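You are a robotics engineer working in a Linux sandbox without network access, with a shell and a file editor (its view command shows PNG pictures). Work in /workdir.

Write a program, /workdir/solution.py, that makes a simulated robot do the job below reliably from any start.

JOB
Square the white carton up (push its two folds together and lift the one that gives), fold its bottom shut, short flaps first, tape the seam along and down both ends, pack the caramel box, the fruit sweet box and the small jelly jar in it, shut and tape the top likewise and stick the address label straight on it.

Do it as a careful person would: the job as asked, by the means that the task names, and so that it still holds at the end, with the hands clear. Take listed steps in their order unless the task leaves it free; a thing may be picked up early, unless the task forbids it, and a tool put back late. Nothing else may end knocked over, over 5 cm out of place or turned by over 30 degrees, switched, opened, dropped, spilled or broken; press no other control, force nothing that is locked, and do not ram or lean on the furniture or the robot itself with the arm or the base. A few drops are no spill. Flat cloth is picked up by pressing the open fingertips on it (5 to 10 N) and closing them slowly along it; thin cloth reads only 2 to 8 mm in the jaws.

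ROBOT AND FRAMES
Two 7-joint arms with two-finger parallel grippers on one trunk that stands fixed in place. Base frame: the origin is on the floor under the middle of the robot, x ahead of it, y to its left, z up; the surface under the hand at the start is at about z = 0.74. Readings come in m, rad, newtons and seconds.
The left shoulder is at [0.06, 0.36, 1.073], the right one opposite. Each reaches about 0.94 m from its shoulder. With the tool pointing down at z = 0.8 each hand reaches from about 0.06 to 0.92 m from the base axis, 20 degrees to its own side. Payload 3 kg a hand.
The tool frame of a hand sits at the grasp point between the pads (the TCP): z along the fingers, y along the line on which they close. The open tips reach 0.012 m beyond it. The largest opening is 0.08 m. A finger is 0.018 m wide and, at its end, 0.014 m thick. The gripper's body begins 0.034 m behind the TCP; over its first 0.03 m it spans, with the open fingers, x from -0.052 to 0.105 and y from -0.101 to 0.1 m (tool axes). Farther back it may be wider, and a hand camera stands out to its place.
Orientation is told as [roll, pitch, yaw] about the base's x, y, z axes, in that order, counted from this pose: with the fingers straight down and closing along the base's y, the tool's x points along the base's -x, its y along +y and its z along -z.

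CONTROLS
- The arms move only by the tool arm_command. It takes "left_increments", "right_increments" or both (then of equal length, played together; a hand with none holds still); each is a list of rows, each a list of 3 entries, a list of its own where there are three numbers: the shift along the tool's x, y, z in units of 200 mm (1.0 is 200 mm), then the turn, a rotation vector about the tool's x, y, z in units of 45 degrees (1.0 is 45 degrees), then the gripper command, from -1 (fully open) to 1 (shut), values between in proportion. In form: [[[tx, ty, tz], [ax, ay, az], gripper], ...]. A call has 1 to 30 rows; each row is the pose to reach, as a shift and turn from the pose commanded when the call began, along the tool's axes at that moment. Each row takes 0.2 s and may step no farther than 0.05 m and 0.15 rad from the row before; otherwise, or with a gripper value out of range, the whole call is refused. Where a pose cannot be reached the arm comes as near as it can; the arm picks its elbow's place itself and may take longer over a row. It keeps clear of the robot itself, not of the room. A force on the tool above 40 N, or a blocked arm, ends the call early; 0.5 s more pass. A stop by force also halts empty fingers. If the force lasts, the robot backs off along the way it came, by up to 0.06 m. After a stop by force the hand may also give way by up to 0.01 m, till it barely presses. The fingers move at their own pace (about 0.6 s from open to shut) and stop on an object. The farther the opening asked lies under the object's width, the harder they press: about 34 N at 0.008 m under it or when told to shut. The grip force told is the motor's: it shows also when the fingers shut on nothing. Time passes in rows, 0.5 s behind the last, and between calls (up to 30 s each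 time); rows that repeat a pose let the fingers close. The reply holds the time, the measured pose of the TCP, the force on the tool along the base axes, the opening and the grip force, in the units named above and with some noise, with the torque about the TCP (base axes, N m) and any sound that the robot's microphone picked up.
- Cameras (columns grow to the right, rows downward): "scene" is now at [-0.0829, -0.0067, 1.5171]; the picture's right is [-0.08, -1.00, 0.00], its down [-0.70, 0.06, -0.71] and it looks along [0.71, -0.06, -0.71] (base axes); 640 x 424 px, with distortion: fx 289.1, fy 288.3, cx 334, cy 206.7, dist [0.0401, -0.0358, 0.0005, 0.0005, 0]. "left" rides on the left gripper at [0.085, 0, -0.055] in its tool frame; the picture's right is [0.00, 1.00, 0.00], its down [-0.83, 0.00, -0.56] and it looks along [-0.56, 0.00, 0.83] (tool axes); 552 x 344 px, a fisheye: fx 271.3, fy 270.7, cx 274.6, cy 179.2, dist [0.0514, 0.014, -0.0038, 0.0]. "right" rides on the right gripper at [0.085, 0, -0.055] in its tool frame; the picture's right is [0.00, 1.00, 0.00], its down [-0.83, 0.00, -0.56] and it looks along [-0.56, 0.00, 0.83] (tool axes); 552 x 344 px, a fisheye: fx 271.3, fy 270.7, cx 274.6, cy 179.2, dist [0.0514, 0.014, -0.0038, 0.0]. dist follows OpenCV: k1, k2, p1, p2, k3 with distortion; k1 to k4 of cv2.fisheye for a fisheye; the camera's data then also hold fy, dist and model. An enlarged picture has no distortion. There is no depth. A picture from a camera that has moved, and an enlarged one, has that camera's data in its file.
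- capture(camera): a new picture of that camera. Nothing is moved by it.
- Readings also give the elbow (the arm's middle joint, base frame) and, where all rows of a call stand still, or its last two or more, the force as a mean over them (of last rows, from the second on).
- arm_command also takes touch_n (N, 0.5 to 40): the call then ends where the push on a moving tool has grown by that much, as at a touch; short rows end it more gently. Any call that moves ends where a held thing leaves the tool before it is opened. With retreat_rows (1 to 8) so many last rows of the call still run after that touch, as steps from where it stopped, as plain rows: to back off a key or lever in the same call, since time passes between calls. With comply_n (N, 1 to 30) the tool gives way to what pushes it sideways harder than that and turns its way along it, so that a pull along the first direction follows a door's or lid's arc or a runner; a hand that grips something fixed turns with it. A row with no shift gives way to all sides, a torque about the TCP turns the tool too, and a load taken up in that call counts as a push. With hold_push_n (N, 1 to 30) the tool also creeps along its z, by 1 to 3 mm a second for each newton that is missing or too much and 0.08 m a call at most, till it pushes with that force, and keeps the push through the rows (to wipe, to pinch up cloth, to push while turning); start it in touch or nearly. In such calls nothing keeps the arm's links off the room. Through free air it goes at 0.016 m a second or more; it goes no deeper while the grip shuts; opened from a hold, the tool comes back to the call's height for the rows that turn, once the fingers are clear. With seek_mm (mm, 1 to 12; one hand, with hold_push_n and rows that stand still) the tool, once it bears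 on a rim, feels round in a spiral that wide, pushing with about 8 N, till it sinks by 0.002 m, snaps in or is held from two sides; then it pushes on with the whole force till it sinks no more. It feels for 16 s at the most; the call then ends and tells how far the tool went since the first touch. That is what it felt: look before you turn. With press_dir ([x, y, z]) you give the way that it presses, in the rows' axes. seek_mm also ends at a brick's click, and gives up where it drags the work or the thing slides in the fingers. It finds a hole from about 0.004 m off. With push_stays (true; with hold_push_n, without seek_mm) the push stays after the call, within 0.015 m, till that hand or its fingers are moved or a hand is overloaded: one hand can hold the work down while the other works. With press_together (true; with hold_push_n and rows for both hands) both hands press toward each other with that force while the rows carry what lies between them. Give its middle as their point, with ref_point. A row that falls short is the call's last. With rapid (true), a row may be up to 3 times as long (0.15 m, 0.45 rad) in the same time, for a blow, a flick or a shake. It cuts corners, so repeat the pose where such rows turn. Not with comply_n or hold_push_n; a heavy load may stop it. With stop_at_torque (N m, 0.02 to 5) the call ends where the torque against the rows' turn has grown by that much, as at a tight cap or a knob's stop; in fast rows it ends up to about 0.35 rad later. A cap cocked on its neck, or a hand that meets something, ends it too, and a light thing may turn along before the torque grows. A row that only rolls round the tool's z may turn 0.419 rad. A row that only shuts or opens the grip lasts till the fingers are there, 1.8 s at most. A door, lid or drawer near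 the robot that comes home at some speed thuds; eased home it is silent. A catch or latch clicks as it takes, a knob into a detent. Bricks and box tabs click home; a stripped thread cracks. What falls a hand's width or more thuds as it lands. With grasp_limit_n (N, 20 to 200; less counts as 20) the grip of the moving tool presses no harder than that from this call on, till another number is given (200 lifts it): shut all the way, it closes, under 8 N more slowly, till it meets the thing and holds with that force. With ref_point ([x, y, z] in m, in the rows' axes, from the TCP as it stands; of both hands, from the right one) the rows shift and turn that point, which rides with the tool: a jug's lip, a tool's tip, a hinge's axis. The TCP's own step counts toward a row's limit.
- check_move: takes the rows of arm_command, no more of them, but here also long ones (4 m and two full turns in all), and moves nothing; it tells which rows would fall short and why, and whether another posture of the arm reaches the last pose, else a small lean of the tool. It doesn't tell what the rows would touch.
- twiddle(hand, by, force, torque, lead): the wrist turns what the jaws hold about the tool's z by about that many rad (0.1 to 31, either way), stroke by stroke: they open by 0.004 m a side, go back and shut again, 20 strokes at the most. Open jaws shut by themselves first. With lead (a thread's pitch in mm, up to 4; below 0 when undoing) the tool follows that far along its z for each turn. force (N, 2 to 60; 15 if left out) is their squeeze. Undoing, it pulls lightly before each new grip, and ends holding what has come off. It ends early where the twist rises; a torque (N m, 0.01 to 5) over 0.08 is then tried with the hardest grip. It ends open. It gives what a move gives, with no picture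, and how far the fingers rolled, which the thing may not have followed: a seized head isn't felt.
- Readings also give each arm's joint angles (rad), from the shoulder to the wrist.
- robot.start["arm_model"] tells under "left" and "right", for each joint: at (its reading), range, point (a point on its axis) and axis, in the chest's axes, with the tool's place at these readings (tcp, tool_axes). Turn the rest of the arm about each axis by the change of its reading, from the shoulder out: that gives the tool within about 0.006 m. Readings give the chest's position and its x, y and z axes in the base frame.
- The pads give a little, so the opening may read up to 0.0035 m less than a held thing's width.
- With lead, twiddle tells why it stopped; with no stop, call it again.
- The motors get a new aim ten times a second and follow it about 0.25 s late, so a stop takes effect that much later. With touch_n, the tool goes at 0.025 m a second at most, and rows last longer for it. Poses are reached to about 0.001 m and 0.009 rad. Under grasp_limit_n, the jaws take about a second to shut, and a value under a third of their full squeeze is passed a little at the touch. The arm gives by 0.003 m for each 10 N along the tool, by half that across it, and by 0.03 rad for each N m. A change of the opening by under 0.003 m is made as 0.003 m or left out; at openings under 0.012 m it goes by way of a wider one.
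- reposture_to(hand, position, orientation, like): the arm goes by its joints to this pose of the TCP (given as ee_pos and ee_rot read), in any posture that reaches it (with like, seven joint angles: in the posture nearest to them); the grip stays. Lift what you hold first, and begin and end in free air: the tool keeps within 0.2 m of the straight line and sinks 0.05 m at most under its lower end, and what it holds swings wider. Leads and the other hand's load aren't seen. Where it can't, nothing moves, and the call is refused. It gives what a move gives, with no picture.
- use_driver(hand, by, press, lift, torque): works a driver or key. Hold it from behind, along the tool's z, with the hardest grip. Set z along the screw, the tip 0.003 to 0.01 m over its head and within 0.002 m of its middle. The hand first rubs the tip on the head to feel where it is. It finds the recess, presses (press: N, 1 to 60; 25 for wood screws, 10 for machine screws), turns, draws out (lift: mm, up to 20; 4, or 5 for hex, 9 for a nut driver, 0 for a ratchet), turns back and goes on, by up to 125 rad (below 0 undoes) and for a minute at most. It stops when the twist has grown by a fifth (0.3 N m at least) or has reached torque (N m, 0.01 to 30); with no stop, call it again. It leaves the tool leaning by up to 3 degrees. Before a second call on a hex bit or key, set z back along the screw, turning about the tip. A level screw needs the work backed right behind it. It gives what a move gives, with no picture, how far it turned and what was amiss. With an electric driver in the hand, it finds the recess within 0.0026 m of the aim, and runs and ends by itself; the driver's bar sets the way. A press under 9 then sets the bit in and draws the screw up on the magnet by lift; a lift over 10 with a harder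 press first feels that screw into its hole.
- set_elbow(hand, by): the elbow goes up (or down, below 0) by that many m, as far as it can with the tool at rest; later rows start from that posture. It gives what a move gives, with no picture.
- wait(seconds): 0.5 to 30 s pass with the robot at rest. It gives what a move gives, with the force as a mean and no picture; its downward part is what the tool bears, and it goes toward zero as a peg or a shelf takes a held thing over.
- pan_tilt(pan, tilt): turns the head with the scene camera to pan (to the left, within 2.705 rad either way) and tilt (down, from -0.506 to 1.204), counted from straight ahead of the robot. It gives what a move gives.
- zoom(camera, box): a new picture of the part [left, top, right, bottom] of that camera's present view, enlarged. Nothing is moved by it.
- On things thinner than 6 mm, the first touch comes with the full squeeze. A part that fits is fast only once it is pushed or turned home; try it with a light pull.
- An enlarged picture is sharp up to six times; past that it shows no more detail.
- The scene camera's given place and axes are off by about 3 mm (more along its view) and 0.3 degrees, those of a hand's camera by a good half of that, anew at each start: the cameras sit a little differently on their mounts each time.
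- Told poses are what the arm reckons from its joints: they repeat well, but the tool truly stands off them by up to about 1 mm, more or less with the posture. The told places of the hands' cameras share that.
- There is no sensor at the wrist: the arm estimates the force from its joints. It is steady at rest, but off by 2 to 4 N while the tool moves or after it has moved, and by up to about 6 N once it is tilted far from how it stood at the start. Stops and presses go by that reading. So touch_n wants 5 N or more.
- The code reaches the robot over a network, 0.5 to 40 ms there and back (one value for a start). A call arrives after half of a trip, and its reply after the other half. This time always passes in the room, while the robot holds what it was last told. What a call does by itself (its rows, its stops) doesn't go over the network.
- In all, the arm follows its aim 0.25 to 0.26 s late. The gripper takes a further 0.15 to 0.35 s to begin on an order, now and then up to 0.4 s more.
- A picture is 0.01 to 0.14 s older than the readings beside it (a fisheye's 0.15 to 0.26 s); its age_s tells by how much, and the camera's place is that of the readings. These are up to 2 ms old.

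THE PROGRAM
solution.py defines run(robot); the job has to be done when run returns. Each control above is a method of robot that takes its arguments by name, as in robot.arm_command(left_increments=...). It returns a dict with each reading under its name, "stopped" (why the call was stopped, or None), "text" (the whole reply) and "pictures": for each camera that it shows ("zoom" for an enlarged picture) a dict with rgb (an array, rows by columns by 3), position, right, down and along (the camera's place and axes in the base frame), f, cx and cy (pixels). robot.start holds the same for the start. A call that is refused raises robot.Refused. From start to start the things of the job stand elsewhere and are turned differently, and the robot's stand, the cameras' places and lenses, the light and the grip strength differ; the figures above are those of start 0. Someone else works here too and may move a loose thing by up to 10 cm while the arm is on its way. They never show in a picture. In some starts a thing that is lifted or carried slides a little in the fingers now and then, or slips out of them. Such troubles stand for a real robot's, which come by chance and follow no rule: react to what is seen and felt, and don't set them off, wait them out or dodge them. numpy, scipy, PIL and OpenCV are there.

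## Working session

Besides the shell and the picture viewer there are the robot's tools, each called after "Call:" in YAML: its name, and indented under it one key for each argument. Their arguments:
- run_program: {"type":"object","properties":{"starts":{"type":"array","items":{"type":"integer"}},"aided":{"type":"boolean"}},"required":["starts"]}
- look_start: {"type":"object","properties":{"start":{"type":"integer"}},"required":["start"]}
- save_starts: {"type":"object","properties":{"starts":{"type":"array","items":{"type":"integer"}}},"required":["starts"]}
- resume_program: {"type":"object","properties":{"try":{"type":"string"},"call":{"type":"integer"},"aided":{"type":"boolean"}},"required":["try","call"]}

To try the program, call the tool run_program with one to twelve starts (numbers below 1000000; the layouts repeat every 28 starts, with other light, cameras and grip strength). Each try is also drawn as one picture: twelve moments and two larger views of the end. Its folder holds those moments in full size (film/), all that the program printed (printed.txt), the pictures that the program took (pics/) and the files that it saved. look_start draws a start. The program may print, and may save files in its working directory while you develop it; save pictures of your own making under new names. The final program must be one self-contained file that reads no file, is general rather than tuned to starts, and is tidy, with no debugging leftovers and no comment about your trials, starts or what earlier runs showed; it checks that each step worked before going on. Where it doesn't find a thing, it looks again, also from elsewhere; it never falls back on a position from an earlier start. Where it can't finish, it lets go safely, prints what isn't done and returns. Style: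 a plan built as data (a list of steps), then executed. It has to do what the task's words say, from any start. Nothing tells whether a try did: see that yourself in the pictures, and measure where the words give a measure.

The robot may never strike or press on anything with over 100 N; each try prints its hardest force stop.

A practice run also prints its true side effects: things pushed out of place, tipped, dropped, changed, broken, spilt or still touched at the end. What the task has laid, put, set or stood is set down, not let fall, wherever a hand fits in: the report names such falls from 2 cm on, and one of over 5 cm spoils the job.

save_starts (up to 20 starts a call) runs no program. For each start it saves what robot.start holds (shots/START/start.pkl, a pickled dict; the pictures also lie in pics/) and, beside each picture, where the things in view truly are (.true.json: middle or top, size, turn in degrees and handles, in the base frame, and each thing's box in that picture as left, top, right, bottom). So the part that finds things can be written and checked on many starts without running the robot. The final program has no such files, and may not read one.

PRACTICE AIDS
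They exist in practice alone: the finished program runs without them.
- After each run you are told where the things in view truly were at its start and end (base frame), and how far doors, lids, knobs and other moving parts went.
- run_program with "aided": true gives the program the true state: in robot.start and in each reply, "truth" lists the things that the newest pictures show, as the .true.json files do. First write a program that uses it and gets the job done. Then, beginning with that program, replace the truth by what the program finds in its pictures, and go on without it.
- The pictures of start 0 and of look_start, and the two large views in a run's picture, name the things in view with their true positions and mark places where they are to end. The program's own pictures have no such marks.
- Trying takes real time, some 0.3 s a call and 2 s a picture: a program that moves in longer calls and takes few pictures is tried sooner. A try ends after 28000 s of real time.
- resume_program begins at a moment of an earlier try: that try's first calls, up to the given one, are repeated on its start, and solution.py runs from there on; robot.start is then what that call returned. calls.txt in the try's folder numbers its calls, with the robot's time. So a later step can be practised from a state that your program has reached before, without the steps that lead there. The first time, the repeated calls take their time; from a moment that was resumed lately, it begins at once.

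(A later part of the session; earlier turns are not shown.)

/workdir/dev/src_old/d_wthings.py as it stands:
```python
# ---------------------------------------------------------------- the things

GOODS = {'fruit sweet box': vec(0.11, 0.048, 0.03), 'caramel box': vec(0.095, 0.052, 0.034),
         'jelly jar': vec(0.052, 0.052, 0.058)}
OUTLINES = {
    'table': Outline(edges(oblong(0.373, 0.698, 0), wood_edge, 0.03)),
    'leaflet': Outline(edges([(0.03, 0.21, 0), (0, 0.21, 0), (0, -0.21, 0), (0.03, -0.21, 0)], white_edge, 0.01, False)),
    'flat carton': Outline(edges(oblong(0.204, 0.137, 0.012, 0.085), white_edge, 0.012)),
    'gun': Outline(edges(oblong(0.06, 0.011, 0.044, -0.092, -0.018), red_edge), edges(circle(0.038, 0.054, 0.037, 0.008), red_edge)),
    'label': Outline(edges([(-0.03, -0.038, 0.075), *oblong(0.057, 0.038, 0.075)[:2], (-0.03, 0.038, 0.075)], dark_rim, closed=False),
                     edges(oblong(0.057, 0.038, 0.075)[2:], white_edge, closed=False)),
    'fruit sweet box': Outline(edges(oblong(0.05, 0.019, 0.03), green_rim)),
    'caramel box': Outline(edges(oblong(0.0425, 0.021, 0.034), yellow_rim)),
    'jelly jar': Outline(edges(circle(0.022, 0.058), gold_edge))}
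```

```bash
cd /workdir && cat src/e_paths.py src/d_wthings.py
```

```text
# ---------------------------------------------------------------- paths of the hands

TIP, TIP_HALF, TIP_THICK = 0.012, 0.0088, 0.014
GUN_GRIP = Pose((-0.041, -0.018, 0.029), axes(vec(sin(25), 0, -cos(25)), X), 0.045)
GUN_ROLLER, GUN_HUB = vec(0.141, -0.05, 0.029), vec(0.037, 0.008, 0.054)
GUN_BALLS = [*((0.037 + 0.026 * cos(a), 0.008 + 0.026 * sin(a), 0.029, 0.034) for a in range(0, 360, 72)),
             (0.125, -0.04, 0.029, 0.03), (-0.138, -0.018, 0.029, 0.02), (-0.1, -0.018, 0.029, 0.02)]
ROLLER, TAIL = 0.0125, 0.055    # the roller's radius; how far the tape runs down each end
GUN_TILTS = (110, 60)    # how far the gun points down at the right wall, and to cut
ROLLER_PUSH = (8, 6.5, 5.6)    # how hard the roller presses, in N: less the farther it is to the side of the jaws
PUSH_GIVE, TWIST_GIVE = 0.0004, 2.5    # how far arm and grip yield: m for each N, degrees for each N m
PAD = 0.025    # the length over which the pads bear on the gun's handle
LABEL_ASIDE = 0.042    # how far from the seam the label's middle lies


def leaning(toward, deg, camera):
    """Tool axes with the fingers down and the wrist leaning toward a level direction."""
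    return axes(-Z * cos(deg) - toward * sin(deg), camera)


def tip_at(point, R, way, opening=0.0):
    """The hand whose fingertips, pressing this way, just touch the point."""
    return Pose(point - R @ vec(np.sign(R[:, 0] @ way) * TIP_HALF, 0, TIP), R, opening)


def drag_paths(pose, goal, point, opening=0.06):
    """The open fingertips come down on this point of a thing and take it to the goal."""
    touches = [tip_at(vec(*point), leaning(out, lean, -out), -Z, opening)
               for lean in (0, 25, 45) for a in range(0, 360, 45) for out in [turn(Z, a) @ X]]
    return [[pose @ t + Z * 0.16, pose @ t + Z * 0.003, goal @ t + Z * 0.003, goal @ t + Z * 0.16] for t in touches]


def backstop(flat, angle):
    """The left hand at the left fold of the lying carton, leaning away once that is well open."""
    u = flat.R[:, 0]
    return tip_at(flat.at(FOLDS[0] - 0.026, 0, 0), leaning(-u, 8 if angle < 45 else 25, -u), -Z)


def lifted_fold(flat, angle):
    """The right hand at the right fold, with the short wall raised so far."""
    u = flat.R[:, 0]
    return tip_at(flat.at(LONG + 2 * WIDE * cos(angle), 0, CARD + 2 * WIDE * sin(angle)), leaning(u, 25, -u), -u)


def opening_paths(flat, angle=FLAT):
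    before, aside = lifted_fold(flat, angle) + flat.R[:, 0] * 0.012, backstop(flat, 90) - flat.R[:, 0] * 0.2 + Z * 0.15
    return {'left': [[backstop(flat, angle) + Z * 0.1, *(backstop(flat, a) + Z * 0.006 for a in [angle] + [90] * 9), aside]],
            'right': [[before + Z * 0.1, before + Z * 0.006, *(lifted_fold(flat, a) for a in steps(angle + 6, 134, 8)),
                       lifted_fold(flat, 134) - flat.R[:, 0] * 0.03]]}


def on_tube(flat, angle, toward):
    """The open hand on the upper wall of the lying carton."""
    out = turn(Z, toward) @ flat.R[:, 0]
    return tip_at(flat.at(0.095 + 2 * WIDE * cos(angle), 0, 2 * CARD + 2 * WIDE * sin(angle)), leaning(out, 10, out), -Z, 0.06)


def stand_up_path(flat, angle, goal, hand, slant):
    """Pinches the upper flap of the lying carton and stands the carton at the goal with that flap up."""
    u, w, _ = flat.R.T
    middle = flat.at(WIDE * cos(angle), 0, CARD + WIDE * sin(angle))
    pinch = Pose(flat.at(2 * WIDE * cos(angle), 0.02 - HIGH - FLAP, 1.5 * CARD + 2 * WIDE * sin(angle)),
                 turn(Z, SIDE[hand] * slant) @ axes(w, SIDE[hand] * u), 0.04)
    shift, swing = vec(*goal[:2], TABLE + HIGH + FLAP) - middle, wrap(goal[2] - heading(u))
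    carry = [pinch.jaws(0).turned(turn(Z, swing * k) @ turn(u, -90 * k), middle) + shift * k + Z * (0.085 - 0.05 * k ** 4)
             for k in steps(0, 1, 0.04)]
    return [pinch - w * 0.06, pinch, *carry, carry[-1] - Z * 0.03]


def stand_up_paths(flat, angle, goal, hand):
    return [stand_up_path(flat, angle, goal, hand, slant) for slant in (0, 15, -15)]


def push_paths(carton, goal, out):
    """The open fingertips push on the wall that faces this way, in the carton's axes, till the carton stands at the goal."""
    point = out * vec(LONG + CARD, WIDE + CARD, 0) + Z * max(0.075, carton.height - 0.09)
    styles = [(45, 1, 0), (70, -1, 0), (40, 1, 35), (40, 1, -35)]
    if carton.long == 90 and carton.height < point[2] + 0.04:
        styles[:2] = (0, 1, 0), (0, -1, 0)
    touches = [tip_at(point, turn(out, roll) @ leaning(out, lean, camera * out), -out, 0.08) for lean, camera, roll in styles]
    start, end, off = laid(*carton.place), laid(*goal), out * 0.04 + Z * 0.02
    return [[start @ (touch + off), start @ touch, end @ touch, end @ (touch + off)] for touch in touches]


def on_flap(hinge, out, angle, reach, R, corners):
    """The open hand with these corners of its fingertips on the outside of a flap that is folded so far."""
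    along, normal = Z * cos(angle) - out * sin(angle), out * cos(angle) + Z * sin(angle)
    corners = np.array(corners) @ R.T
    return Pose(hinge + along * (reach - corners.mean(0) @ along) + normal * (CARD / 2 - (corners @ normal).min()), R, 0.08)


def short_flap_path(carton, hand, camera):
    out = SIDE[hand] * carton.u
    R = leaning(out, 10, camera * carton.w)
    inward = -np.sign(R[:, 1] @ out)
    hinge = carton.at(SIDE[hand] * (LONG + CARD / 2), -camera * 0.026, -1.5 * CARD)
    arc = [on_flap(hinge, out, a, np.interp(a, [90, 130, 160], [0.05, 0.042, 0.034]), R,
                   [(0, inward * y, TIP) for y in (0.04, 0.04 + TIP_THICK)]) for a in steps(0, 155, 5)]
    return [arc[0] + out * 0.025] + arc


def short_flap_paths(carton):
    """Both hands have their cameras on the same side, or they would push the carton out of square."""
    return {hand: [short_flap_path(carton, hand, camera) for camera in (1, -1)] for hand in HANDS} | {'alike': True}


def long_flap_path(carton, hand, lean, camera):
    out = -SIDE[hand] * carton.w
    R = leaning(out, lean, camera * out)
    arc = [on_flap(carton.at(0, 0, -CARD / 2) + out * (WIDE + CARD / 2), out, a, 0.047, R, [(x, 0, TIP) for x in (-TIP_HALF, TIP_HALF)])
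           for a in steps(0, 92, 5)]
    return [arc[0] + out * 0.025] + arc


def long_flap_paths(carton):
    return {hand: [long_flap_path(carton, hand, *style) for style in ((0, 1), (15, 1), (30, 1), (45, -1))] for hand in HANDS}


def straddle_path(carton):
    """The open left hand comes down on both long flaps."""
    hold = tip_at(carton.at(-0.08, 0, 0), leaning(-carton.u, 20, -carton.u), -Z, 0.08)
    return [hold + Z * 0.08, hold]


def steady_paths(carton):
    """The left hand comes down on the far edge of the top, beside the gun's way."""
    holds = [tip_at(carton.at(along, 0.068, 0), leaning(out, lean, camera * out), -Z, 0.045)
             for along, toward, lean, camera in ((-0.08, 0, 15, 1), (-0.08, 0, 35, 1), (-0.08, 0, 60, -1), (-0.08, 30, 60, -1),
                                                 (-0.08, 30, 45, 1), (0.04, 0, 15, 1), (0.04, 30, 65, -1))
             for out in [turn(Z, toward) @ carton.w]]
    return [[hold + Z * 0.025, hold] for hold in holds]


def tape_legs(carton, grip, last=18, extra=0.0):
    """The gun hand's way: to the right wall, up it, on to the top, along the seam, down the left wall to the cut, and off.

    At the left wall the gun has the last tilt: the smaller that is, the weaker the grip may be.
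    On the walls the hand presses deeper and deeper, by the extra depth in all, since the jaws yield as it goes.
    """
    def gun(along, height, tilt, facing=None):
        roller, R = carton.at(along, 0, height), axes(-carton.w, carton.u * cos(tilt) - Z * sin(tilt))
        hand = Pose(roller - R @ GUN_ROLLER, R) @ grip.jaws(0)
        if facing is None:
            return hand
        way = -carton.u * cos(facing) - Z * sin(facing)
        lever = np.cross(roller - hand.p, way) @ carton.w
        force = np.interp(abs(lever), (0.07, 0.11, 0.16), ROLLER_PUSH)
        return hand.turned(turn(carton.w, TWIST_GIVE * lever * force), hand.p) + way * PUSH_GIVE * force

    wall, top, middle, (first, cut) = LONG + CARD + ROLLER, ROLLER, min(35, last + 14), GUN_TILTS
    return [[gun(wall + 0.05, 0.02, first), gun(wall + 0.03, -TAIL, first), gun(wall + 0.006, -TAIL, first)],
            [gun(wall, -TAIL, first, 0), gun(wall - extra / 3, -TAIL, first, 0), gun(wall - extra, -0.006, first, 0),
             gun(wall + 0.004, -0.002, first), gun(wall - 0.003, top + 0.002, first), gun(LONG - 0.007, top + 0.002, first)],
            [gun(LONG - 0.007, top, first, 90), gun(0.04, top, first, 90), gun(0.04, top + 0.001, first)],
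            [*(gun(0.04 - 0.13 * k, top, first + (middle - first) * k, 90) for k in steps(0, 1, 0.034)), gun(-LONG - 0.006, top, middle, 90),
             gun(-LONG - 0.008, top + 0.003, middle), gun(-wall - 0.008, 0.009, last), gun(-wall - 0.008, -0.007, last)],
            [gun(-wall, -0.007, last, 180), gun(extra / 3 - wall, -TAIL, last, 180), *(gun(-wall, -TAIL, tilt, 180) for tilt in steps(last, cut, 2))],
            [gun(-wall - 0.035, -TAIL, cut)]]


# Ways to grip the end of the gun's handle: the side on which the hand's camera is, and how far the hand leans.
HOISTS = [(1, 20), (-1, 0), (-1, -20), (-1, 20), (1, 45)]


def hoist_paths(gun, side):
    """Lifts the gun, which lies upright (1) or overturned (-1), by the end of its handle till it hangs."""
    grips = [gun @ Pose((-0.138, -0.018 * side, 0.026 + 0.003 * side), leaning(-X, lean, camera * X), 0.05) for camera, lean in HOISTS]
    nearer = X * np.clip(grips[0].p[0] - 0.72, 0, 0.15)
    return [[above(grip) + Z * 0.05, grip, grip.jaws(0) + Z * 0.33 - nearer] for grip in grips]


def landing_paths(goal, camera):
    """Swings the nose of the hanging gun forward, and lays the gun down nose first; a hand that leans more reaches farther."""
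    def path(lean):
        arc = [goal @ Pose((0.15 - 0.288 * cos(a), -0.018, 0.029 + 0.288 * sin(a)), leaning(-X, 20 + (lean - 20) * a / 78, camera * X))
               for a in steps(78, 0, 6)]
        return [goal @ Pose((-0.14, -0.018, 0.42), leaning(-X, lean - 40, camera * X)), arc[0] + Z * 0.03, *arc]

    return [path(lean) for lean in (20, 40, 60)]


def flip_keys(carton, out):
    """The middle of the grip on the short wall that faces this way, and gap, rise, slant and roll through a flip."""
    wall = carton.pose.p - Z * (CARD / 2 + HIGH + 0.014) + out * (LONG + CARD)
    up, down = TABLE + 0.18 - wall[2], TABLE + CARD / 2 + HIGH + 0.014 - wall[2]
    return wall, ([(0.025, 0, 18, 0)] + [(0, up * k, 18 * (1 - k), 0) for k in steps(0, 1, 0.125)]
                  + [(0, up, 0, roll) for roll in steps(5, 180, 5)]
                  + [(0, up + (down - up) * k, 25 * k, 180) for k in sin(steps(6, 90, 6))] + [(0.03, down, 25, 180)])


def driver_path(carton, sense):
    """The open left hand, which turns the carton over."""
    wall, keys = flip_keys(carton, -carton.u)
    level = Pose(wall - carton.u * TIP, axes(carton.u, -Z), 0.08)
    return [level.turned(turn(carton.u, sense * roll), wall).turned(turn(carton.w, slant), wall + Z * TIP_HALF)
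            - carton.u * gap + Z * rise for gap, rise, slant, roll in keys]


def pivot_path(carton, swing):
    """The shut right hand, on one corner of whose fingers the carton turns."""
    u = carton.u
    wall, keys = flip_keys(carton, u)
    R = turn(u, swing) @ turn(Z, -8) @ leaning(u, 43, u)
    pivot = tip_at(wall + Z * 0.009, R, -u) + R[:, 1] * np.sign(R[:, 1] @ u) * TIP_THICK
    return [pivot + u * gap + Z * rise for gap, rise, _, _ in keys]


def flip_paths(carton):
    return {'left': [driver_path(carton, sense) for sense in (1, -1)], 'right': [pivot_path(carton, swing) for swing in (0, 20, -20, 35)]}


def goods_grip(name, pitch=0, roll=0, offset=0.0, play=0.02):
    _, width, height = GOODS[name]
    return Pose((offset, 0, height - (0.005 if name == JAR else 0.002)), turn(X, roll) @ turn(Y, pitch) @ DOWN, width + play)


# Where each of the goods goes on the carton's floor, how far it is tilted on the way so that the hand fits in, and its grip.
Berth = namedtuple('Berth', 'place tilt detour grip')
BERTHS = {CARAMEL: Berth((0.028, 0.035, 90), -11, 0, goods_grip(CARAMEL, offset=-0.008)),
          FRUIT: Berth((-0.032, -0.019, -90), 20, -0.008, goods_grip(FRUIT, offset=0.01)),
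          JAR: Berth((0.02, -0.05, -90), -9, 0.008, goods_grip(JAR, pitch=-24))}


def packing_path(carton, name, grip):
    place, tilt, detour, _ = BERTHS[name]
    rest = laid(*carton.place) @ Pose((*place[:2], 2 * CARD), turn(Z, place[2]))
    goal = (rest @ grip.jaws(0)).turned(turn(carton.w, tilt), rest.p + carton.u * np.sign(tilt) * GOODS[name][1] / 2)
    entry, aside = goal + carton.u * detour, -0.012 * rest.R[:, 0]
    return [entry + aside + Z * 0.24, entry + aside + Z * 0.17, entry + Z * 0.15, entry + Z * 0.008, goal + Z * 0.007, goal]


# Ways to pinch the label: the side on which the hand's camera is, and how far the hand is turned in the plane of its pads.
PINCHES = [(side, swivel) for swivel in (0, 30, -30, 50) for side in (1, -1)]


def pinching(slope, style):
    """Tool axes with which the label runs down from the pads at this slope."""
    return axes(vec(cos(slope), 0, -sin(slope)), style[0] * Y) @ turn(Y, style[1])


def pinch_path(label, style):
    """The open fingers go round the free end of the label and lift it; shut, they draw it off the feeder."""
    pinch = label @ Pose((-0.048, 0, 0.077), pinching(35, style), 0.03)
    return [pinch + label.R @ vec(x, 0, z) for x, z in ((-0.06, 0.11), (-0.04, 0.01), (0, 0), (0.004, 0.016), (-0.06, 0.11))]


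def label_path(goal, style):
    """Lays the label, far end first, so that its middle comes to lie at the goal."""
    def down(angle):
        return vec(cos(angle), 0, -sin(angle))

    lay = [goal @ Pose(0.055 * X - 0.038 * (down(far) + down(middle)) - 0.029 * down(near), pinching(near, style))
           for far, middle, near in ((53, 48, 35), (25, 48, 45), (0, 40, 52), (0, 20, 58), (0, 4, 62))]
    return [lay[0] + Z * 0.05, *lay, lay[-1] - goal.R @ (0.05 * down(62) + 0.025 * X)]


def label_paths(carton, style):
    return [label_path(carton.pose @ Pose((0, LABEL_ASIDE, 0), turn(Z, yaw)), style) for yaw in (0, 180)]


# ---------------------------------------------------------------- the things
# The carton's axes are u (along its long walls, to the right), w (level, away from the robot) and up.

LONG, WIDE, HIGH, FLAP, CARD = 0.12, 0.085, 0.053, 0.086, 0.0035    # half lengths of the walls; flap; thickness
FOLDS = (-0.122, 0.292)     # where the flat carton ends along u
FLAT = 2    # the angle of its short walls as it comes
CARAMEL, FRUIT, JAR = 'caramel box', 'fruit sweet box', 'jelly jar'
GOODS = {CARAMEL: vec(0.095, 0.052, 0.034), FRUIT: vec(0.11, 0.048, 0.03), JAR: vec(0.052, 0.052, 0.058)}


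def block(x, y, z):
    """The box that spans these three ranges."""
    return Box(np.mean([x, y, z], 1), np.eye(3), np.ptp([x, y, z], axis=1) / 2)


def goods_blocks(name):
    length, width, height = GOODS[name]
    return [block((-length / 2, length / 2), (-width / 2, width / 2), (0, height))]


# Each thing that lies on the table: the outlines that it may show, how much of one has to be seen,
# the turns and the grid to search with, the blocks that it fills, and the paint that tells it from others.
Thing = namedtuple('Thing', 'outlines sure yaws cell blocks paint', defaults=[None])
GUN_OUTLINE = Outline(edges(oblong(0.06, 0.011, 0.044, -0.092, -0.018), red_edge), edges(circle(0.038, 0.054, 0.037, 0.008), red_edge))
FLAT_OUTLINE = Outline(edges([(0.2875, -0.139, 0.0135), (0.2875, 0.139, 0.0135), (0.05, 0.139, 0.012), (-0.119, 0.139, 0.0035),
                              (-0.119, -0.139, 0.0035), (0.05, -0.139, 0.012)], white_edge, 0.012))
THINGS = {
    'table': Thing(
        [Outline(edges(oblong(0.373, 0.698, 0), wood_edge, 0.03))], 0.3, range(-25, 26), 0.008,
        [block((-0.378, 0.4), (-0.7, 0.7), (-0.7, 0)), block((0.19, 0.4), (-0.7, 0.7), (0, 0.34)),
         block((0.4, 1), (-2, 2), (-0.7, 2)), block((-2, 1), (-2, -0.98), (-0.7, 2))]),
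    'leaflet': Thing(
        [Outline(edges([(0.03, 0.21, 0), (0, 0.21, 0), (0, -0.21, 0), (0.03, -0.21, 0)], white_edge, 0.01, False))],
        0.45, range(-44, 45, 2), 0.005, [block((0.033 * i, 0.2), (-0.21, 0.21), (0, 0.067 * (i + 1))) for i in range(4)]),
    'flat carton': Thing([FLAT_OUTLINE], 0.45, range(-140, -39, 2), 0.006, [block(FOLDS, (-0.139, 0.139), (0, 0.014))]),
    'tape gun': Thing(
        [GUN_OUTLINE], 0.4, range(-180, 180, 3), 0.003,
        [block((-0.154, -0.017), (-0.031, -0.005), (0, 0.048)), block((-0.017, 0.091), (-0.05, 0.063), (0, 0.058)),
         block((0.091, 0.154), (-0.063, -0.01), (0, 0.058))]),
    'label': Thing(
        [Outline(edges([(-0.03, -0.038, 0.075), *oblong(0.057, 0.038, 0.075)[:2], (-0.03, 0.038, 0.075)], dark_rim, closed=False),
                 edges(oblong(0.057, 0.038, 0.075)[2:], white_edge, closed=False))],
        0.55, range(-76, 77, 4), 0.003,
        [block((-0.034, 0.086), (-0.061, 0.061), (0, 0.076)), block((-0.057, 0), (-0.038, 0.038), (0.07, 0.076))]),
    FRUIT: Thing(
        [Outline(edges(oblong(0.05, 0.019, 0.03), green_rim)), Outline(edges(oblong(0.055, 0.024, 0.03), green_glare))],
        0.5, range(0, 180, 5), 0.003, goods_blocks(FRUIT), green),
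    CARAMEL: Thing(
        [Outline(edges(oblong(0.0425, 0.021, 0.034), yellow_rim)), Outline(edges(oblong(0.0475, 0.026, 0.034), yellow_glare))],
        0.5, range(0, 180, 5), 0.003, goods_blocks(CARAMEL), ochre),
    JAR: Thing([Outline(edges(circle(0.022, 0.058), kind)) for kind in (gold_edge, white_edge)], 0.7, [0], 0.003, goods_blocks(JAR), ochre)}
OVERTURNED_GUN = Thing(
    [Outline(edges(oblong(0.052, 0.011, 0.036, -0.1, 0.018), red_edge, 0.016),
             edges(circle(0.038, 0.053, 0.037, -0.006)[14:23], red_edge, 0.005, False),
             edges([(-0.045, -0.022, 0.05), (0.062, -0.023, 0.058), (0.143, 0.052, 0.06), (-0.046, 0.041, 0.045)], grey_edge))],
    0.4, range(-180, 180, 3), 0.003, [Box(box.c * (1, -1, 1), box.R, box.half) for box in THINGS['tape gun'].blocks])
FALLEN = {'tape gun': [OVERTURNED_GUN]}    # how else a thing may lie once it has slipped out of a hand


def placed(blocks, pose):
    return [Box(pose.at(*box.c), pose.R @ box.R, box.half) for box in blocks]


def match(view, thing, outline, area, skip):
    """How well the outline suits at the best place that shows the thing's paint, that place, and the share of it found there."""
    for _ in range(3):
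        place, score = spot(view, outline, area, thing.yaws, thing.cell, skip)
        place, share = fit([view], lambda *at: outline.moved(laid(*at)), place, vec(0.01, 0.01, 5))
        box = placed(thing.blocks, laid(*place))[0]
        sides = np.vstack([edges(oblong(*(box.half[:2] - 0.002), z * box.half[2]), None, 0.004)[0] for z in steps(-0.8, 0.8, 0.4)])
        if not thing.paint or thing.paint(view.colours(box.c + sides @ box.R.T)).mean() > 0.04:
            return score, place, share
        skip = [*skip, box]
    return 0, place, 0


def prism(corner, a, b, c):
    """The six sides of a slanted block."""
    return [(corner + shift * k, p, q) for shift, p, q in ((a, b, c), (b, a, c), (c, a, b)) for k in (0, 1)]


def lying_tube(x, y, yaw, angle):
    """The opened carton on its front wall, with the short walls at this angle to it."""
    pose = laid(x, y, yaw)
    u, w, _ = pose.R.T
    half = LONG + CARD / sin(max(angle, 60))
    return Panels(prism(pose.at(-half, -HIGH - FLAP + 0.001, 0), 2 * half * u, 2 * (HIGH + FLAP - 0.001) * w,
                        2 * WIDE * (u * cos(angle) + Z * sin(angle)) + 2 * CARD * Z))


class Carton:
    """The carton as it stands: its place, its height when shut, and how far its upper flaps are folded."""

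    def __init__(self, place, height, short=0.0, long=0.0):
        self.place, self.height, self.short, self.long = vec(*place), height, short, long
        self.pose = laid(*place) + Z * height
        self.at = self.pose.at
        self.u, self.w, _ = self.pose.R.T

    def changed(self, **changes):
        return Carton(**dict(place=self.place, height=self.height, short=self.short, long=self.long) | changes)

    def panels(self, x, y, yaw, skew=0.0, *bends):
        """Its outline at another place, out of square by so much, and with each flap bent a little further."""
        top = laid(x, y, yaw) + Z * self.height
        u, w = top.R[:, 0], turn(Z, skew) @ top.R[:, 1]
        a, b = u * (LONG + CARD), w * (WIDE + CARD)
        panels = prism(top.p - a - b - Z * CARD / 2, 2 * a, 2 * b, Z * (CARD - self.height))
        hinges = [(s * u, LONG, w * WIDE, 1.5, self.short) for s in (-1, 1)] + [(s * w, WIDE, u * LONG, 0.5, self.long) for s in (-1, 1)]
        for (out, reach, half, layers, angle), bend in zip(hinges, bends or [0] * 4):
            along = Z * cos(angle + bend) - out * sin(angle + bend)
            outside = out * cos(angle + bend) + Z * sin(angle + bend)
            panels.append((top.p + out * reach + (out / 2 + outside / 2 - Z * layers) * CARD - half, 2 * half, along * FLAP))
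        return Panels(panels)

    def blocks(self):
        """Its walls and flaps, and its middle once the short flaps are down."""
        panels = self.panels(*self.place).panels
        return [Box(corner + (a + b) / 2, axes(np.cross(a, b), a), (norm(a) / 2, norm(b) / 2, 0))
                for corner, a, b in (panels if self.short else np.delete(panels, 4, 0))]
```

```bash
cd /workdir && cat src/c_rig.py dev/dbg.py dev/mk.sh dev/final.sh
```

```text
# ---------------------------------------------------------------- moving the robot

Way = namedtuple('Way', 'cost index track poses opening')
Pair = namedtuple('Pair', 'cost left right')


def other(hand):
    return HANDS[hand == 'left']


def crowding(gaps):
    """How awkward it is for the arms to work with these gaps between them."""
    return np.interp(gaps.min(), (0.002, 0.014, 0.04), (3, 1, 0), left=np.inf)


def rest(hand):
    return Pose((0.3, -SIDE[hand] * 0.52, 1.15), DOWN)


class Rig:
    """The robot, with what is known of the room round it."""

    def __init__(self, robot):
        self.robot = robot
        self.reading = robot.wait(seconds=0.5)
        self.opening = {h: self.width(h) for h in HANDS}
        self.load = {h: [] for h in HANDS}
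        self.views = {}
        self.room = {'table': [Box((1.0, 0, TABLE), np.eye(3), (0.62, 1.5, 0.1))],
                     'stand': [Box((-0.15, 0, 1.0), np.eye(3), (0.15, 0.13, 0.62)),
                               Box((0, 0, TABLE - 0.1), np.eye(3), (0.18, 0.6, 0.1))]}
        self.random = np.random.default_rng(0)
        self.seeds = np.clip(self.random.normal(Q_EASY, 1.0, (70, 7)), Q_LOW, Q_HIGH)

    def imagine(self, without=(), load=(), **things):
        """The robot in a room that lacks some things and has others, with this load in its right hand."""
        rig = copy(self)
        rig.room = {name: boxes for name, boxes in self.room.items() if name not in without} | things
        rig.load = {'left': [], 'right': list(load)}
        return rig

    def joints(self, hand):
        return np.array(self.reading[hand + '_joint angles'])

    def pose(self, hand):
        R = Rotation.from_euler('xyz', self.reading[hand + '_ee_rot']).as_matrix() @ DOWN
        return Pose(self.reading[hand + '_ee_pos'], R, self.opening[hand])

    def width(self, hand):
        return self.reading[hand + '_grip_width']

    def play(self, paths, aimed=None, **options):
        """Runs the rows of one hand or both; tells whether they were stopped early.

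        A hand that bears on something keeps its push, unless the pose at which it was last aimed is given.
        """
        count = max(map(len, paths.values()))
        for first in range(0, count, 30):
            rows, ends = {}, {}
            for hand, path in paths.items():
                now = aimed or self.pose(hand)
                part = [path[min(i, len(path) - 1)] for i in range(first, min(count, first + 30))]
                rows[hand + '_increments'] = [
                    [(now.R.T @ (to.p - now.p) / 0.2).tolist(),
                     (Rotation.from_matrix(now.R.T @ to.R).as_rotvec(degrees=True) / 45).tolist(),
                     float(np.clip(1 - to.opening / 0.04, -1, 1))] for to in part]
                self.opening[hand], ends[hand] = part[-1].opening, part[-1].p
            aimed = aimed and part[-1]
            self.reading = self.robot.arm_command(**rows, **options)
            if self.reading['stopped']:
                return True
            if 'out of reach' in self.reading['text'] and (aimed or max(norm(self.pose(hand).p - ends[hand]) for hand in ends) > 0.012):
                raise Failed('an arm cannot follow its path')
        return False

    def move(self, hand, *poses, step=0.02, **options):
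        return self.play({hand: between([self.pose(hand), *poses], step)}, **options)

    def move_both(self, goals, step=0.02, **options):
        return self.play({h: between([self.pose(h), goals[h]], step) for h in goals}, **options)

    def progress(self, hand, path):
        """To which pose of the path the hand has got."""
        return np.argmin([norm(pose.p - self.pose(hand).p) for pose in path])

    def retrace(self, paths, count):
        """Takes the hands back along their paths, by so many poses at most."""
        self.play({hand: between([self.pose(hand), *path[self.progress(hand, path[1:])::-1][:count - 1]]) for hand, path in paths.items()})

    def jaws(self, hand, opening, **options):
        if opening != self.opening[hand]:
            self.play({hand: [self.pose(hand).jaws(opening)]}, **options)

    def fitted(self, hand, path, way):
        """The path, shifted along this way so that it begins level with the hand."""
        return [pose + way * ((self.pose(hand).p - path[0].p) @ way) for pose in path]

    def press(self, hand, path, way, force, **options):
        """Follows the path from where the hand is while pushing this way with this force."""
        for first in range(0, len(path) - 1, 29):
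            self.play({hand: self.fitted(hand, path[first:first + 30], way)},
                      hold_push_n=force, press_dir=(way @ self.pose(hand).R).tolist(), **options)

    def balls(self, hand, Q, opening=None):
        fingers = finger_balls(self.opening[hand] if opening is None else opening)
        return body(hand, Q, fingers + self.load[hand])

    def gaps(self, points, ignore=()):
        """How far each point is from the nearest thing in the room."""
        return distance([box for name in self.room if name not in ignore for box in self.room[name]], points)

    def hand_gap(self, hand, poses, ignore=()):
        """The least gap between the hand with its load and the room at these poses."""
        balls = np.vstack([HAND_BALLS, finger_balls(poses[0].opening) + self.load[hand]])
        return (self.gaps(np.array([pose.all(balls) for pose in poses]), ignore) - balls[:, 3]).min()

    def margins(self, hand, Q, ignore=(), opening=None):
        """For each row of joint angles, the gaps of each part of this arm to the room, and of the arm to its foot and to the other arm."""
        middles, radii = self.balls(hand, Q, opening)
        gaps = [self.gaps(middles[:, FOOT:], ignore) - radii[FOOT:],
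                apart(middles[:, WRIST:], radii[WRIST:], middles[:, :FOOT + 1], radii[:FOOT + 1]) - 0.02]
        if 'arm' not in ignore:
            gaps.append(apart(middles, radii, *self.balls(other(hand), self.joints(other(hand))[None])) - 0.01)
        return np.column_stack(gaps)

    def clearance(self, hand, Q, ignore=(), opening=None):
        return self.margins(hand, Q, ignore, opening).min(1)

    def ways(self, hand, paths, ignore=(), dislike=0.0):
        """Postures in which the arm can follow one of the paths, best first; later paths are disliked by so much each."""
        found = []
        for index, path in enumerate(paths):
            if dislike and found and found[0].cost < dislike * index + 0.1:
                break
            poses = path[:1] + between(path, 0.04, 0.15)
            if self.hand_gap(hand, poses, ignore) < 0:
                continue
            tight = np.interp(self.hand_gap(hand, poses, [*ignore, 'table']), (0, 0.01, 0.02), (3, 0.6, 0))
            Q = stances(hand, path[0], np.vstack([self.joints(hand), self.seeds]))
            if not len(Q):
                continue
            tracks, miss = follow(hand, poses, Q)
            for track in tracks[miss < 1e-3]:
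                middles, radii = body(hand, track[:4] if 'pushed' in ignore else track)
                arm = self.gaps(middles[:, FOOT:FLANGE]) - radii[FOOT:FLANGE]
                links = arm[:, :WRIST - FOOT].min()
                if links > 0.012 and arm.min() > 0 and self.clearance(hand, track, ignore, path[0].opening).min() > 0:
                    moves = norm(np.diff(track, axis=0))
                    cost = (0.1 * norm(track - Q_EASY).mean() + 0.05 * (moves.sum() + norm(track[0] - self.joints(hand)))
                            + np.maximum(0, moves - 0.4).sum() + 3 * max(0, 0.3 - slack(track).min())
                            + 10 * max(0, 0.07 - links, 0.03 - arm.min()) + tight + dislike * index
                            + 0.4 * (norm(Q[miss > 1e-3] - track[0]) < 0.3).any())
                    found.append(Way(cost, index, track, poses, path[0].opening))
            found.sort(key=lambda way: way.cost)
        return found

    def pairs(self, paths, ignore=()):
        """Ways for the left and the right arm that keep clear of each other, best first."""
        sides = []
        for hand in HANDS:
            ways = self.ways(hand, paths[hand], ['arm', *ignore])
            ways = [way for index in range(len(paths[hand])) for way in [w for w in ways if w.index == index][:16:2]]
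            sides.append([(way, *self.balls(hand, way.track[np.linspace(0, len(way.track) - 1, 20).astype(int)], way.opening))
                          for way in ways])
        found = [Pair(left.cost + right.cost + crowding(apart(*a, *b)), left, right) for (left, *a), (right, *b) in product(*sides)
                 if left.index == right.index or 'alike' not in paths]
        return sorted((pair for pair in found if pair.cost < np.inf), key=lambda pair: pair.cost)

    def route(self, hand, goal):
        """Joint angles by way of which the arm gets to the goal through free air."""
        start = self.joints(hand)
        ends = self.margins(hand, np.array([start, goal]))
        ends = np.minimum(ends, ends.min(1, keepdims=True).clip(0)) - 0.002

        def free(a, b):
            Q = np.linspace(a, b, int(np.abs(b - a).max() / 0.04) + 2)
            need = np.minimum(ends[0] + 0.04 * norm(Q - start)[:, None], ends[1] + 0.04 * norm(Q - goal)[:, None])
            return (self.margins(hand, Q) > np.minimum(0.03, need)).all()

        if free(start, goal):
            return [goal]
        trees = [[[start]], [[goal]]]
        for i in range(600):
            via = start + np.clip(self.random.uniform(-0.4, 1.4), 0, 1) * (goal - start)
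            via = solve(hand, tool_pose(hand, via) + self.random.normal(0.12 * Z, 0.05), via[None])[0][0]
            via = np.clip(self.random.normal(via, min(0.8, i / 250)), Q_LOW + 0.05, Q_HIGH - 0.05)
            if self.clearance(hand, via[None])[0] < 0.03:
                continue
            joined = []
            for tree in trees:
                nearest = sorted(tree[1:], key=lambda branch: norm(branch[-1] - via))[:2]
                branch = next((b for b in tree[:1] + nearest if free(b[-1], via)), None)
                if branch:
                    tree.append(branch + [via])
                    joined.append(branch)
            if len(joined) == 2:
                return joined[0][1:] + [via] + joined[1][::-1]
        return None

    def swing(self, hand, goal, stride=0.7):
        start = self.joints(hand)
        for q in np.linspace(start, goal, int(np.abs(goal - start)[:6].max() / stride) + 2)[1:]:
            to = tool_pose(hand, q)
            try:
                self.reading = self.robot.reposture_to(
                    hand=hand, position=to.p.tolist(), like=q.tolist(),
                    orientation=Rotation.from_matrix(to.R @ DOWN).as_euler('xyz').tolist())
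            except self.robot.Refused:
                if stride < 0.3:
                    raise
                self.swing(hand, q, 0.2)
            if self.reading['stopped']:
                raise Failed('the %s arm was stopped on its way' % hand)

    def travel(self, hand, way):
        """Takes the arm to the beginning of a way; tells whether it got there, in a posture from which it can go on."""
        route = self.route(hand, way.track[0])
        try:
            for q in route or []:
                self.swing(hand, q)
        except self.robot.Refused:
            return False
        return bool(route) and follow(hand, way.poses, self.joints(hand)[None])[1][0] < 0.002

    def approach(self, hand, paths, ignore=(), dislike=0.0):
        """Takes the hand to the beginning of the path that suits the arm best, and tells which one that is."""
        for way in self.ways(hand, paths, ignore, dislike)[:12:2]:
            if self.travel(hand, way):
                self.jaws(hand, way.opening)
                return way.index
        raise Unreachable('the %s arm finds no way there' % hand)

    def approach_either(self, paths, ignore=(), dislike=0.0):
        """As approach, with the empty hand that suits best; gives that hand and its path."""
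        rated = [(way.cost, hand) for hand in HANDS if not self.load[hand] for way in self.ways(hand, paths, ['arm', *ignore], dislike)[:1]]
        if not rated:
            raise Unreachable('neither arm finds a way there')
        hand = min(rated)[1]
        self.park(other(hand))
        return hand, self.approach(hand, paths, ignore, dislike)

    def approach_both(self, paths, ignore=()):
        """Takes each hand to the beginning of one of its paths, and gives these paths."""
        for pair in self.pairs(paths, ignore)[:20:5]:
            ways = pair._asdict()
            order = sorted(HANDS, key=lambda h: -self.clearance(h, ways[h].track[:1], ignore)[0])
            if self.clearance(order[0], ways[order[0]].track[:1], ignore)[0] < 0:
                self.park(order[1])
            if all(self.travel(hand, ways[hand]) for hand in order):
                chosen = {hand: paths[hand][ways[hand].index] for hand in HANDS}
                self.move_both({hand: chosen[hand][0] for hand in HANDS})
                return chosen
        raise Unreachable('the arms find no way there together')

    def park(self, *hands):
        for hand in hands:
            goal = rest(hand).jaws(self.opening[hand])
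            if norm(self.pose(hand).p - goal.p) > 0.02:
                self.approach(hand, [[goal], [goal + Z * 0.1 + Y * SIDE[hand] * 0.1]], dislike=2)

    def view(self, camera, around=None):
        """A new picture; an enlarged one if points are given that it should show."""
        (a, a_size), (b, b_size) = (self.balls(hand, self.joints(hand)[None]) for hand in HANDS)
        parts = np.vstack([a[0], b[0]]), np.hstack([a_size, b_size])
        if around is None:
            self.views[camera] = View(self.robot.capture(camera=camera)['pictures'][camera], *parts)
            return self.views[camera]
        height, width, _ = self.views[camera].rgb.shape
        x, y = self.views[camera].pixels(np.array(around))
        box = np.clip([x.min(), y.min(), x.max(), y.max()], 0, [width, height] * 2).astype(int)
        return View(self.robot.zoom(camera=camera, box=box.tolist())['pictures']['zoom'], *parts)


# ---- dev helpers
import time as _time, os as _os, pickle as _pk, base64 as _b64, traceback as _tb, zlib as _zl
np.set_printoptions(suppress=True, linewidth=250, precision=4)
_TRIES = 3
def truth(rep): return {t['name']: t for t in rep.get('truth', [])}
def ang(T):
    return ' '.join('%s=%.0f' % (''.join(w[0] for w in t['name'].split()[2:4]), t['now']) for t in sorted(T.values(), key=lambda t: t['name'].split()[::-1]) if 'now' in t and 'flap' in t['name'] and abs(t['now']) > 1.5 and abs(t['now'] - 90.3) > 0.6)
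def ctrue(T):
    th = 90.0
    for n, f in (('left wall', 0), ('right wall', 0), ('back wall', 1)):
        if 'white carton ' + n in T: th = T['white carton ' + n]['now']; th = 180 - th if f else th
    e = vec(cos(th), 0, sin(th)); nr = vec(sin(th), 0, -cos(th))
    mid = {'front': -e * 0.085 - Z * 0.00175, 'back': e * 0.085 + Z * 0.00175, 'right': X * 0.12 + nr * 0.00175, 'left': -X * 0.12 - nr * 0.00175}
    M, P = [], []
    for n, t in T.items():
        wd = n.split()
        if n == 'white carton': M.append(mid['front']); P.append(t['centre'])
        elif wd[-1] == 'wall':
            M.append(mid[wd[2]]); P.append(t['centre'])
            M.append({'right': X * 0.12 - e * 0.085, 'back': X * 0.12 + e * 0.085, 'left': -X * 0.12 + e * 0.085}[wd[2]]); P.append(t['pivot'])
        elif wd[-1] == 'flap':
            M.append(mid[wd[2]] + Y * (0.0495 if wd[2] in ('left', 'right') else 0.053) * (1 if wd[3] == 'top' else -1)); P.append(t['pivot'])
    if len(M) < 4: return None
    M, P = np.array(M), np.array(P)
    R = Rotation.align_vectors(P - P.mean(0), M - M.mean(0))[0].as_matrix()
    return P.mean(0) - R @ M.mean(0), R, th
_NAMES = {'tape gun': 'red tape gun', 'label': 'address label', 'jelly jar': 'small jelly jar'}
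def true_place(T, n):
    if n in ('flat carton', 'tube'):
        c = ctrue(T)
        return None if c is None else vec(*(c[0] - c[1] @ vec(cos(c[2]), 0, sin(c[2])) * 0.085)[:2], heading(c[1][:, 0]))
    if n == 'sight':
        c = ctrue(T); return None if c is None else vec(*c[0][:2], heading(c[1][:, 0]))
    t = T.get(_NAMES.get(n, n))
    return None if t is None or n == 'leaflet' else vec(*t['centre'][:2], t['yaw'] + (90 if n == 'label' else 0))
def perr(x, t, n=''):
    return '' if t is None else 'ERR %.0f,%.0f/%.1f' % (*(1000 * (x[:2] - t[:2])), 0 if 'jar' in n else wrap(x[2] - t[2], 180))
class Spy:
    def __init__(s, r, n=0): s.r = r; s.start = r.start; s.Refused = r.Refused; s.T = truth(r.start); s.now = dict(s.T); s.n = n; s.pics = []; s.last = r.start; s.tag = ''; s.inhand = {}; s.rest = {}; s.job = namedtuple('J', 'held')({})
    def watch(s):
        for n in ('caramel box', 'fruit sweet box', 'small jelly jar', 'red tape gun', 'address label', 'white carton', 'label feeder'):
            t = s.now.get(n)
            if t is None: continue
            hand = [h for h, (m, _) in s.job.held.items() if _NAMES.get(m, m) == n]
            if hand:
                R = Rotation.from_euler('xyz', s.last[hand[0] + '_ee_rot']).as_matrix() @ DOWN
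                loc = 1000 * (np.array(t['centre']) - s.last[hand[0] + '_ee_pos']) @ R
                if n in s.inhand and norm(loc - s.inhand[n]) > (6 if 'tape the' in s.tag else 3): print('  !SLIP #%d' % s.n, n, s.inhand[n].round(), loc.round(), t['yaw'], t.get('tilt')); s.inhand[n] = loc
                s.inhand.setdefault(n, loc); s.rest.pop(n, None)
            else:
                s.inhand.pop(n, None)
                busy = (n == 'white carton' and 'carton' in s.tag) or ('label' in n and 'label' in s.tag)
                if n in s.rest and norm(s.rest[n] - t['centre']) > 0.02 and not busy and abs(t['centre'][2] - s.rest[n][2] - 0.1) > 0.03: print('  !MOVED #%d' % s.n, n, s.rest[n], t['centre'], t['yaw'], t.get('tilt'))
                s.rest[n] = np.array(t['centre'])
    def closest(s):
        q = [np.array(s.last[h + '_joint angles']) for h in HANDS]
        (a, ra), (b, rb) = (body(h, x[None], finger_balls(s.last[h + '_grip_width'])) for h, x in zip(HANDS, q))
        d = norm(a[0][:, None] - b[0][None]) - ra[:, None] - rb
        return [(*map(int, np.unravel_index(k, d.shape)), round(1000 * d.flat[k])) for k in np.argsort(d, None)[:3]], q[0].round(3).tolist(), q[1].round(3).tolist()
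    def __getattr__(s, n):
        def f(**kw):
            try: rep = getattr(s.r, n)(**kw)
            except s.r.Refused as e: print('  REFUSED', n, str(e)[:200]); raise
            s.n += 1
            if truth(rep): s.now = truth(rep)
            if truth(rep) and 'left_ee_pos' in rep: s.last = rep
            if truth(rep): s.watch()
            s.T.update(s.now)
            if 'time' in rep and 'left_joint angles' in rep: s.last = rep
            if n in ('capture', 'zoom'):
                p = dict(list(rep['pictures'].values())[0]); p['rgb'] = cv2.imencode('.jpg', np.asarray(p['rgb'])[..., ::-1], [1, 97, 7, 0x111111])[1]
                s.pics.append(dict(pic=p, cam=kw['camera'], n=s.n, tag=s.tag, T=dict(s.T), q=[s.last[h + '_joint angles'] for h in HANDS], op=[s.last[h + '_grip_width'] for h in HANDS], rep={k: v for k, v in s.last.items() if 'ee_' in k}))
            if rep.get('stopped') and 'as much as was asked' not in rep['stopped']: print('  STOP #%d' % s.n, rep['stopped'][:160])
            if n == 'arm_command':
                note = ' '.join(l for l in rep['text'].split('\n') if l and not any(l.startswith(k) for k in ('time', 'left_', 'right_', 'chest', 'head pan')))
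                if any(k in note for k in ('short', 'reach', 'limit', 'clear', 'blocked', 'left the', 'slid', 'slip')) and not rep.get('stopped'): print('  NOTE #%d' % s.n, note[:170], s.closest())
                s.note = note
            if 'heard: ' in rep['text']: print('  SOUND #%d' % s.n, rep['text'].split('heard: ')[1].split('\n')[0])
            if n == 'reposture_to':
                d = np.abs(np.array(rep[kw['hand'] + '_joint angles']) - kw['like']).max()
                if d > 0.25: print('  reposture off by %.2f' % d)
            return rep
        return f
def _freeze(o):
    if isinstance(o, (Box, Pose, Carton)): return ('@', type(o).__name__, _freeze({k: v for k, v in o.__dict__.items() if k != 'at'}))
    if isinstance(o, Layout): return ('@L', list(o))
    if isinstance(o, dict): return {k: _freeze(v) for k, v in o.items()}
    if isinstance(o, (list, tuple)): return type(o)(_freeze(v) for v in o)
    return o
def _thaw(o):
    if isinstance(o, tuple) and len(o) == 2 and isinstance(o[0], str) and o[0] == '@L': return Layout(*o[1])
    if isinstance(o, tuple) and len(o) == 3 and isinstance(o[0], str) and o[0] == '@':
        x = object.__new__(globals()[o[1]]); x.__dict__.update(_thaw(o[2]))
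        if o[1] == 'Carton': x = Carton(x.place, BOTTOM_UP if x.pose.p[2] > 0.9 else UPRIGHT, x.short, x.long)
        return x
    if isinstance(o, dict): return {k: _thaw(v) for k, v in o.items()}
    if isinstance(o, (list, tuple)): return type(o)(_thaw(v) for v in o)
    return o
def _log(job, tag, *a):
    rig = job.rig; spy = rig.robot; T = spy.now
    if tag == 'find': print('  find %s %s %.2f %.2f' % (a[0], np.round(a[1], 3), a[2], a[3]), perr(a[1], true_place(spy.T, a[0]), a[0])); return
    if tag == 'bench': return
    c = ctrue(T); C = job.carton.pose.R if job.carton else np.eye(3)
    out = [' #%d' % spy.n, tag, *[np.round(x, 4) if isinstance(x, (float, np.ndarray)) else x for x in a]]
    if tag in ('sight', 'tube', 'confirm'): out = out[:2] + [a[0][:2].round(3), a[0][2:].round(1), '%.2f' % a[1], perr(a[0], true_place(T, tag.replace('confirm', 'sight')))]
    else: out += ['F', (rig.force('left') @ C).round(0), (rig.force('right') @ C).round(0)]
    if c is not None: out += [ang(T), 'th=%.1f c=%s yaw=%.1f tilt=%.1f' % (c[2], c[0].round(3), heading(c[1][:, 0]), np.degrees(np.arccos(min(1, np.abs(c[1][2]).max()))))]
    print(' '.join(' '.join(map(str, out)).split()))
Job.log = _log
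Rig.force = lambda s, h: np.array(s.reading[h + '_ft_force'])
def _gunlog(job):
    rig = job.rig; g = rig.pose('right') @ GUN_GRIP.inverse(); T = rig.robot.now
    out = 'rol %s w=%.1f' % ((1000 * (job.carton.pose.inverse().at(*g.at(*GUN_ROLLER)))).round(0), 1000 * rig.width('right'))
    out += ' G=%.0f' % rig.reading['right_grasp_force']
    out += ' M=%.2f' % (rig.reading['right_torque'] @ job.carton.w)
    if 'red tape gun' in T: out += ' off %s' % (1000 * (g.inverse().at(*T['red tape gun']['centre']) - Z * 0.029)).round(0)
    return out
Job.gunlog = _gunlog
def _labellog(job):
    t = job.rig.robot.now.get('address label')
    return '' if t is None else '%s yaw %.0f tilt %s' % ((1000 * job.rig.pose('right').inverse().at(*t['centre'])).round(0), wrap(t['yaw'] - heading(job.rig.pose('right').R[:, 0]), 180), t.get('tilt'))
Job.labellog = _labellog
Job.goodslog = lambda job: [(n[0], *(1000 * laid(*job.carton.place).inverse().at(*t['centre'])).round().astype(int).tolist(), t.get('tilt')) for n, t in job.rig.robot.now.items() if 'box' in n or 'jar' in n]
Job.stucklog = lambda job: [((1000 * job.carton.pose.inverse().at(*t['centre'])).round(), round(wrap(t['yaw'] - job.carton.place[2], 90), 1), t.get('tilt')) for n, t in job.rig.robot.now.items() if n == 'address label']
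def _layoutlog(job):
    l = job.layout; lying = job.places['flat carton']
    return ' '.join(map(str, [(l.clear - lying).round(2) if l.aside else '', (l.flat - lying).round(2), l.bench.round(2), (l.berth - l.home)[:2].round(2), (l.parking - l.berth).round(2) if l.aside else '']))
Job.layoutlog = _layoutlog
_play = Rig.play
def _play2(rig, paths, aimed=None, **o):
    if not (aimed and o): return _play(rig, paths, aimed, **o)
    P = paths['right']; job = rig.robot.job
    for i in range(0, len(P), 30):
        r = _play(rig, {'right': P[i:i + 30]}, aimed, **o); aimed = P[i:i + 30][-1]
        job.log('rolled', (1000 * job.carton.pose.inverse().at(*(aimed @ GUN_GRIP.inverse()).at(*GUN_ROLLER))).round()[::2], '%.1f' % (Rotation.from_matrix(rig.pose('right').R @ aimed.R.T).as_rotvec(degrees=True) @ job.carton.w), job.gunlog())
        if r: return r
    return False
Rig.play = _play2
def run(robot):
    global print
    import builtins
    logf = open('log.txt', 'w')
    def print(*a):
        line = ' '.join(map(str, a)); logf.write(line + '\n'); logf.flush()
        if _LOUD or line.split()[0] in ('FAILED', 'END', 'GAVE', 'ERROR'): builtins.print(line[:900 if _LOUD or 'ERROR' in line else 130])
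    state = _thaw(_pk.loads(_zl.decompress(_b64.b64decode(_STATE)))) if _STATE else None
    spy = Spy(robot, state['n'] if state else 0); job = spy.job = Job(spy); i = 0
    if state:
        job.__dict__.update(state['job']); job.rig.__dict__.update(state['rig']); names = [p[0] for p in PLAN]; i = names.index(state['next']) if state['next'] in names else state['i']
    t0 = _time.time(); failures = [0] * len(PLAN)
    if state and job.bench is None and job.carton: job.bench = job.layout.bench
    try:
        while i < min(len(PLAN), _LAST + 1):
            job.tries = max(failures[i:]); step = PLAN[i]; spy.tag = step.what
            print('== %d %s #%d t=%.0f real %.0f' % (i, step.what, spy.n, job.rig.reading['time'], _time.time() - t0))
            try: step.action(job, *step.arguments)
            except (Failed, robot.Refused) as e:
                print('FAILED %d #%d' % (i, spy.n), e, [f.name for f in _tb.extract_tb(e.__traceback__)][2:5])
                failures[i] += 1
                job.back_off()
                if failures[i] >= _TRIES: print('GAVE UP'); job.give_up(); break
                i -= step.back; continue
            i += 1
            st = dict(n=spy.n, t=spy.last['time'], i=i, next=PLAN[i][0] if i < len(PLAN) else None, job={k: v for k, v in job.__dict__.items() if k not in ('rig', 'failures', 'looks')}, rig={k: job.rig.__dict__[k] for k in ('room', 'load', 'opening')})
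            with suppress(Exception):
                if not _os.path.exists('state%d.pkl' % i): _pk.dump(_freeze(st), open('state%d.pkl' % i, 'wb'))
        if 'extra' in globals(): extra(job)
        print('END #%d real %.0f' % (spy.n, _time.time() - t0))
    except Exception: print('ERROR', _tb.format_exc()[-350:])
    _pk.dump(spy.pics, open('pics.pkl', 'wb'))
#!/bin/bash
# mk.sh LAST [run-prefix step [extra file]] : dev build; resumes before that step of that run
cd /workdir; { cat src/[a-y]*.py dev/dbg.py; echo "_LAST = ${1:-99}"; echo "_LOUD = ${LOUD:-0}"; } > solution.py
if [ -n "$2" ] && [ "$2" != - ]; then python3 - $2 $3 <<'P'
import sys,glob,pickle,base64,zlib
d=glob.glob('runs/%s*'%sys.argv[1])[0]; b=open('%s/state%s.pkl'%(d,sys.argv[2]),'rb').read(); st=pickle.loads(b)
open('solution.py','a').write('_STATE = %r\n'%base64.b64encode(zlib.compress(b)).decode())
print('resume',d[5:],st['n'],'t',st['t'],[l for l in open(d+'/calls.txt').read().split('\n') if l.startswith('%d '%st['n'])])
P
else echo "_STATE = None" >> solution.py; fi
[ -n "$4" ] && cat $4 >> solution.py; python3 -m py_compile solution.py
#!/bin/bash
# final build: src without the dev log lines
cd /workdir; python3 - <<'P'
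import glob,re
s=''.join(open(f).read() for f in sorted(glob.glob('src/*.py')))
s=s.replace("    def log(self, *words):\n        pass\n\n","")
s=re.sub(r"(?m)^ *(job|self)\.log\(.*\n","",s)
open('solution.py','w').write(s)
P
python3 -m py_compile solution.py && wc solution.py; grep -n "log(" solution.py | grep -v np.log
```

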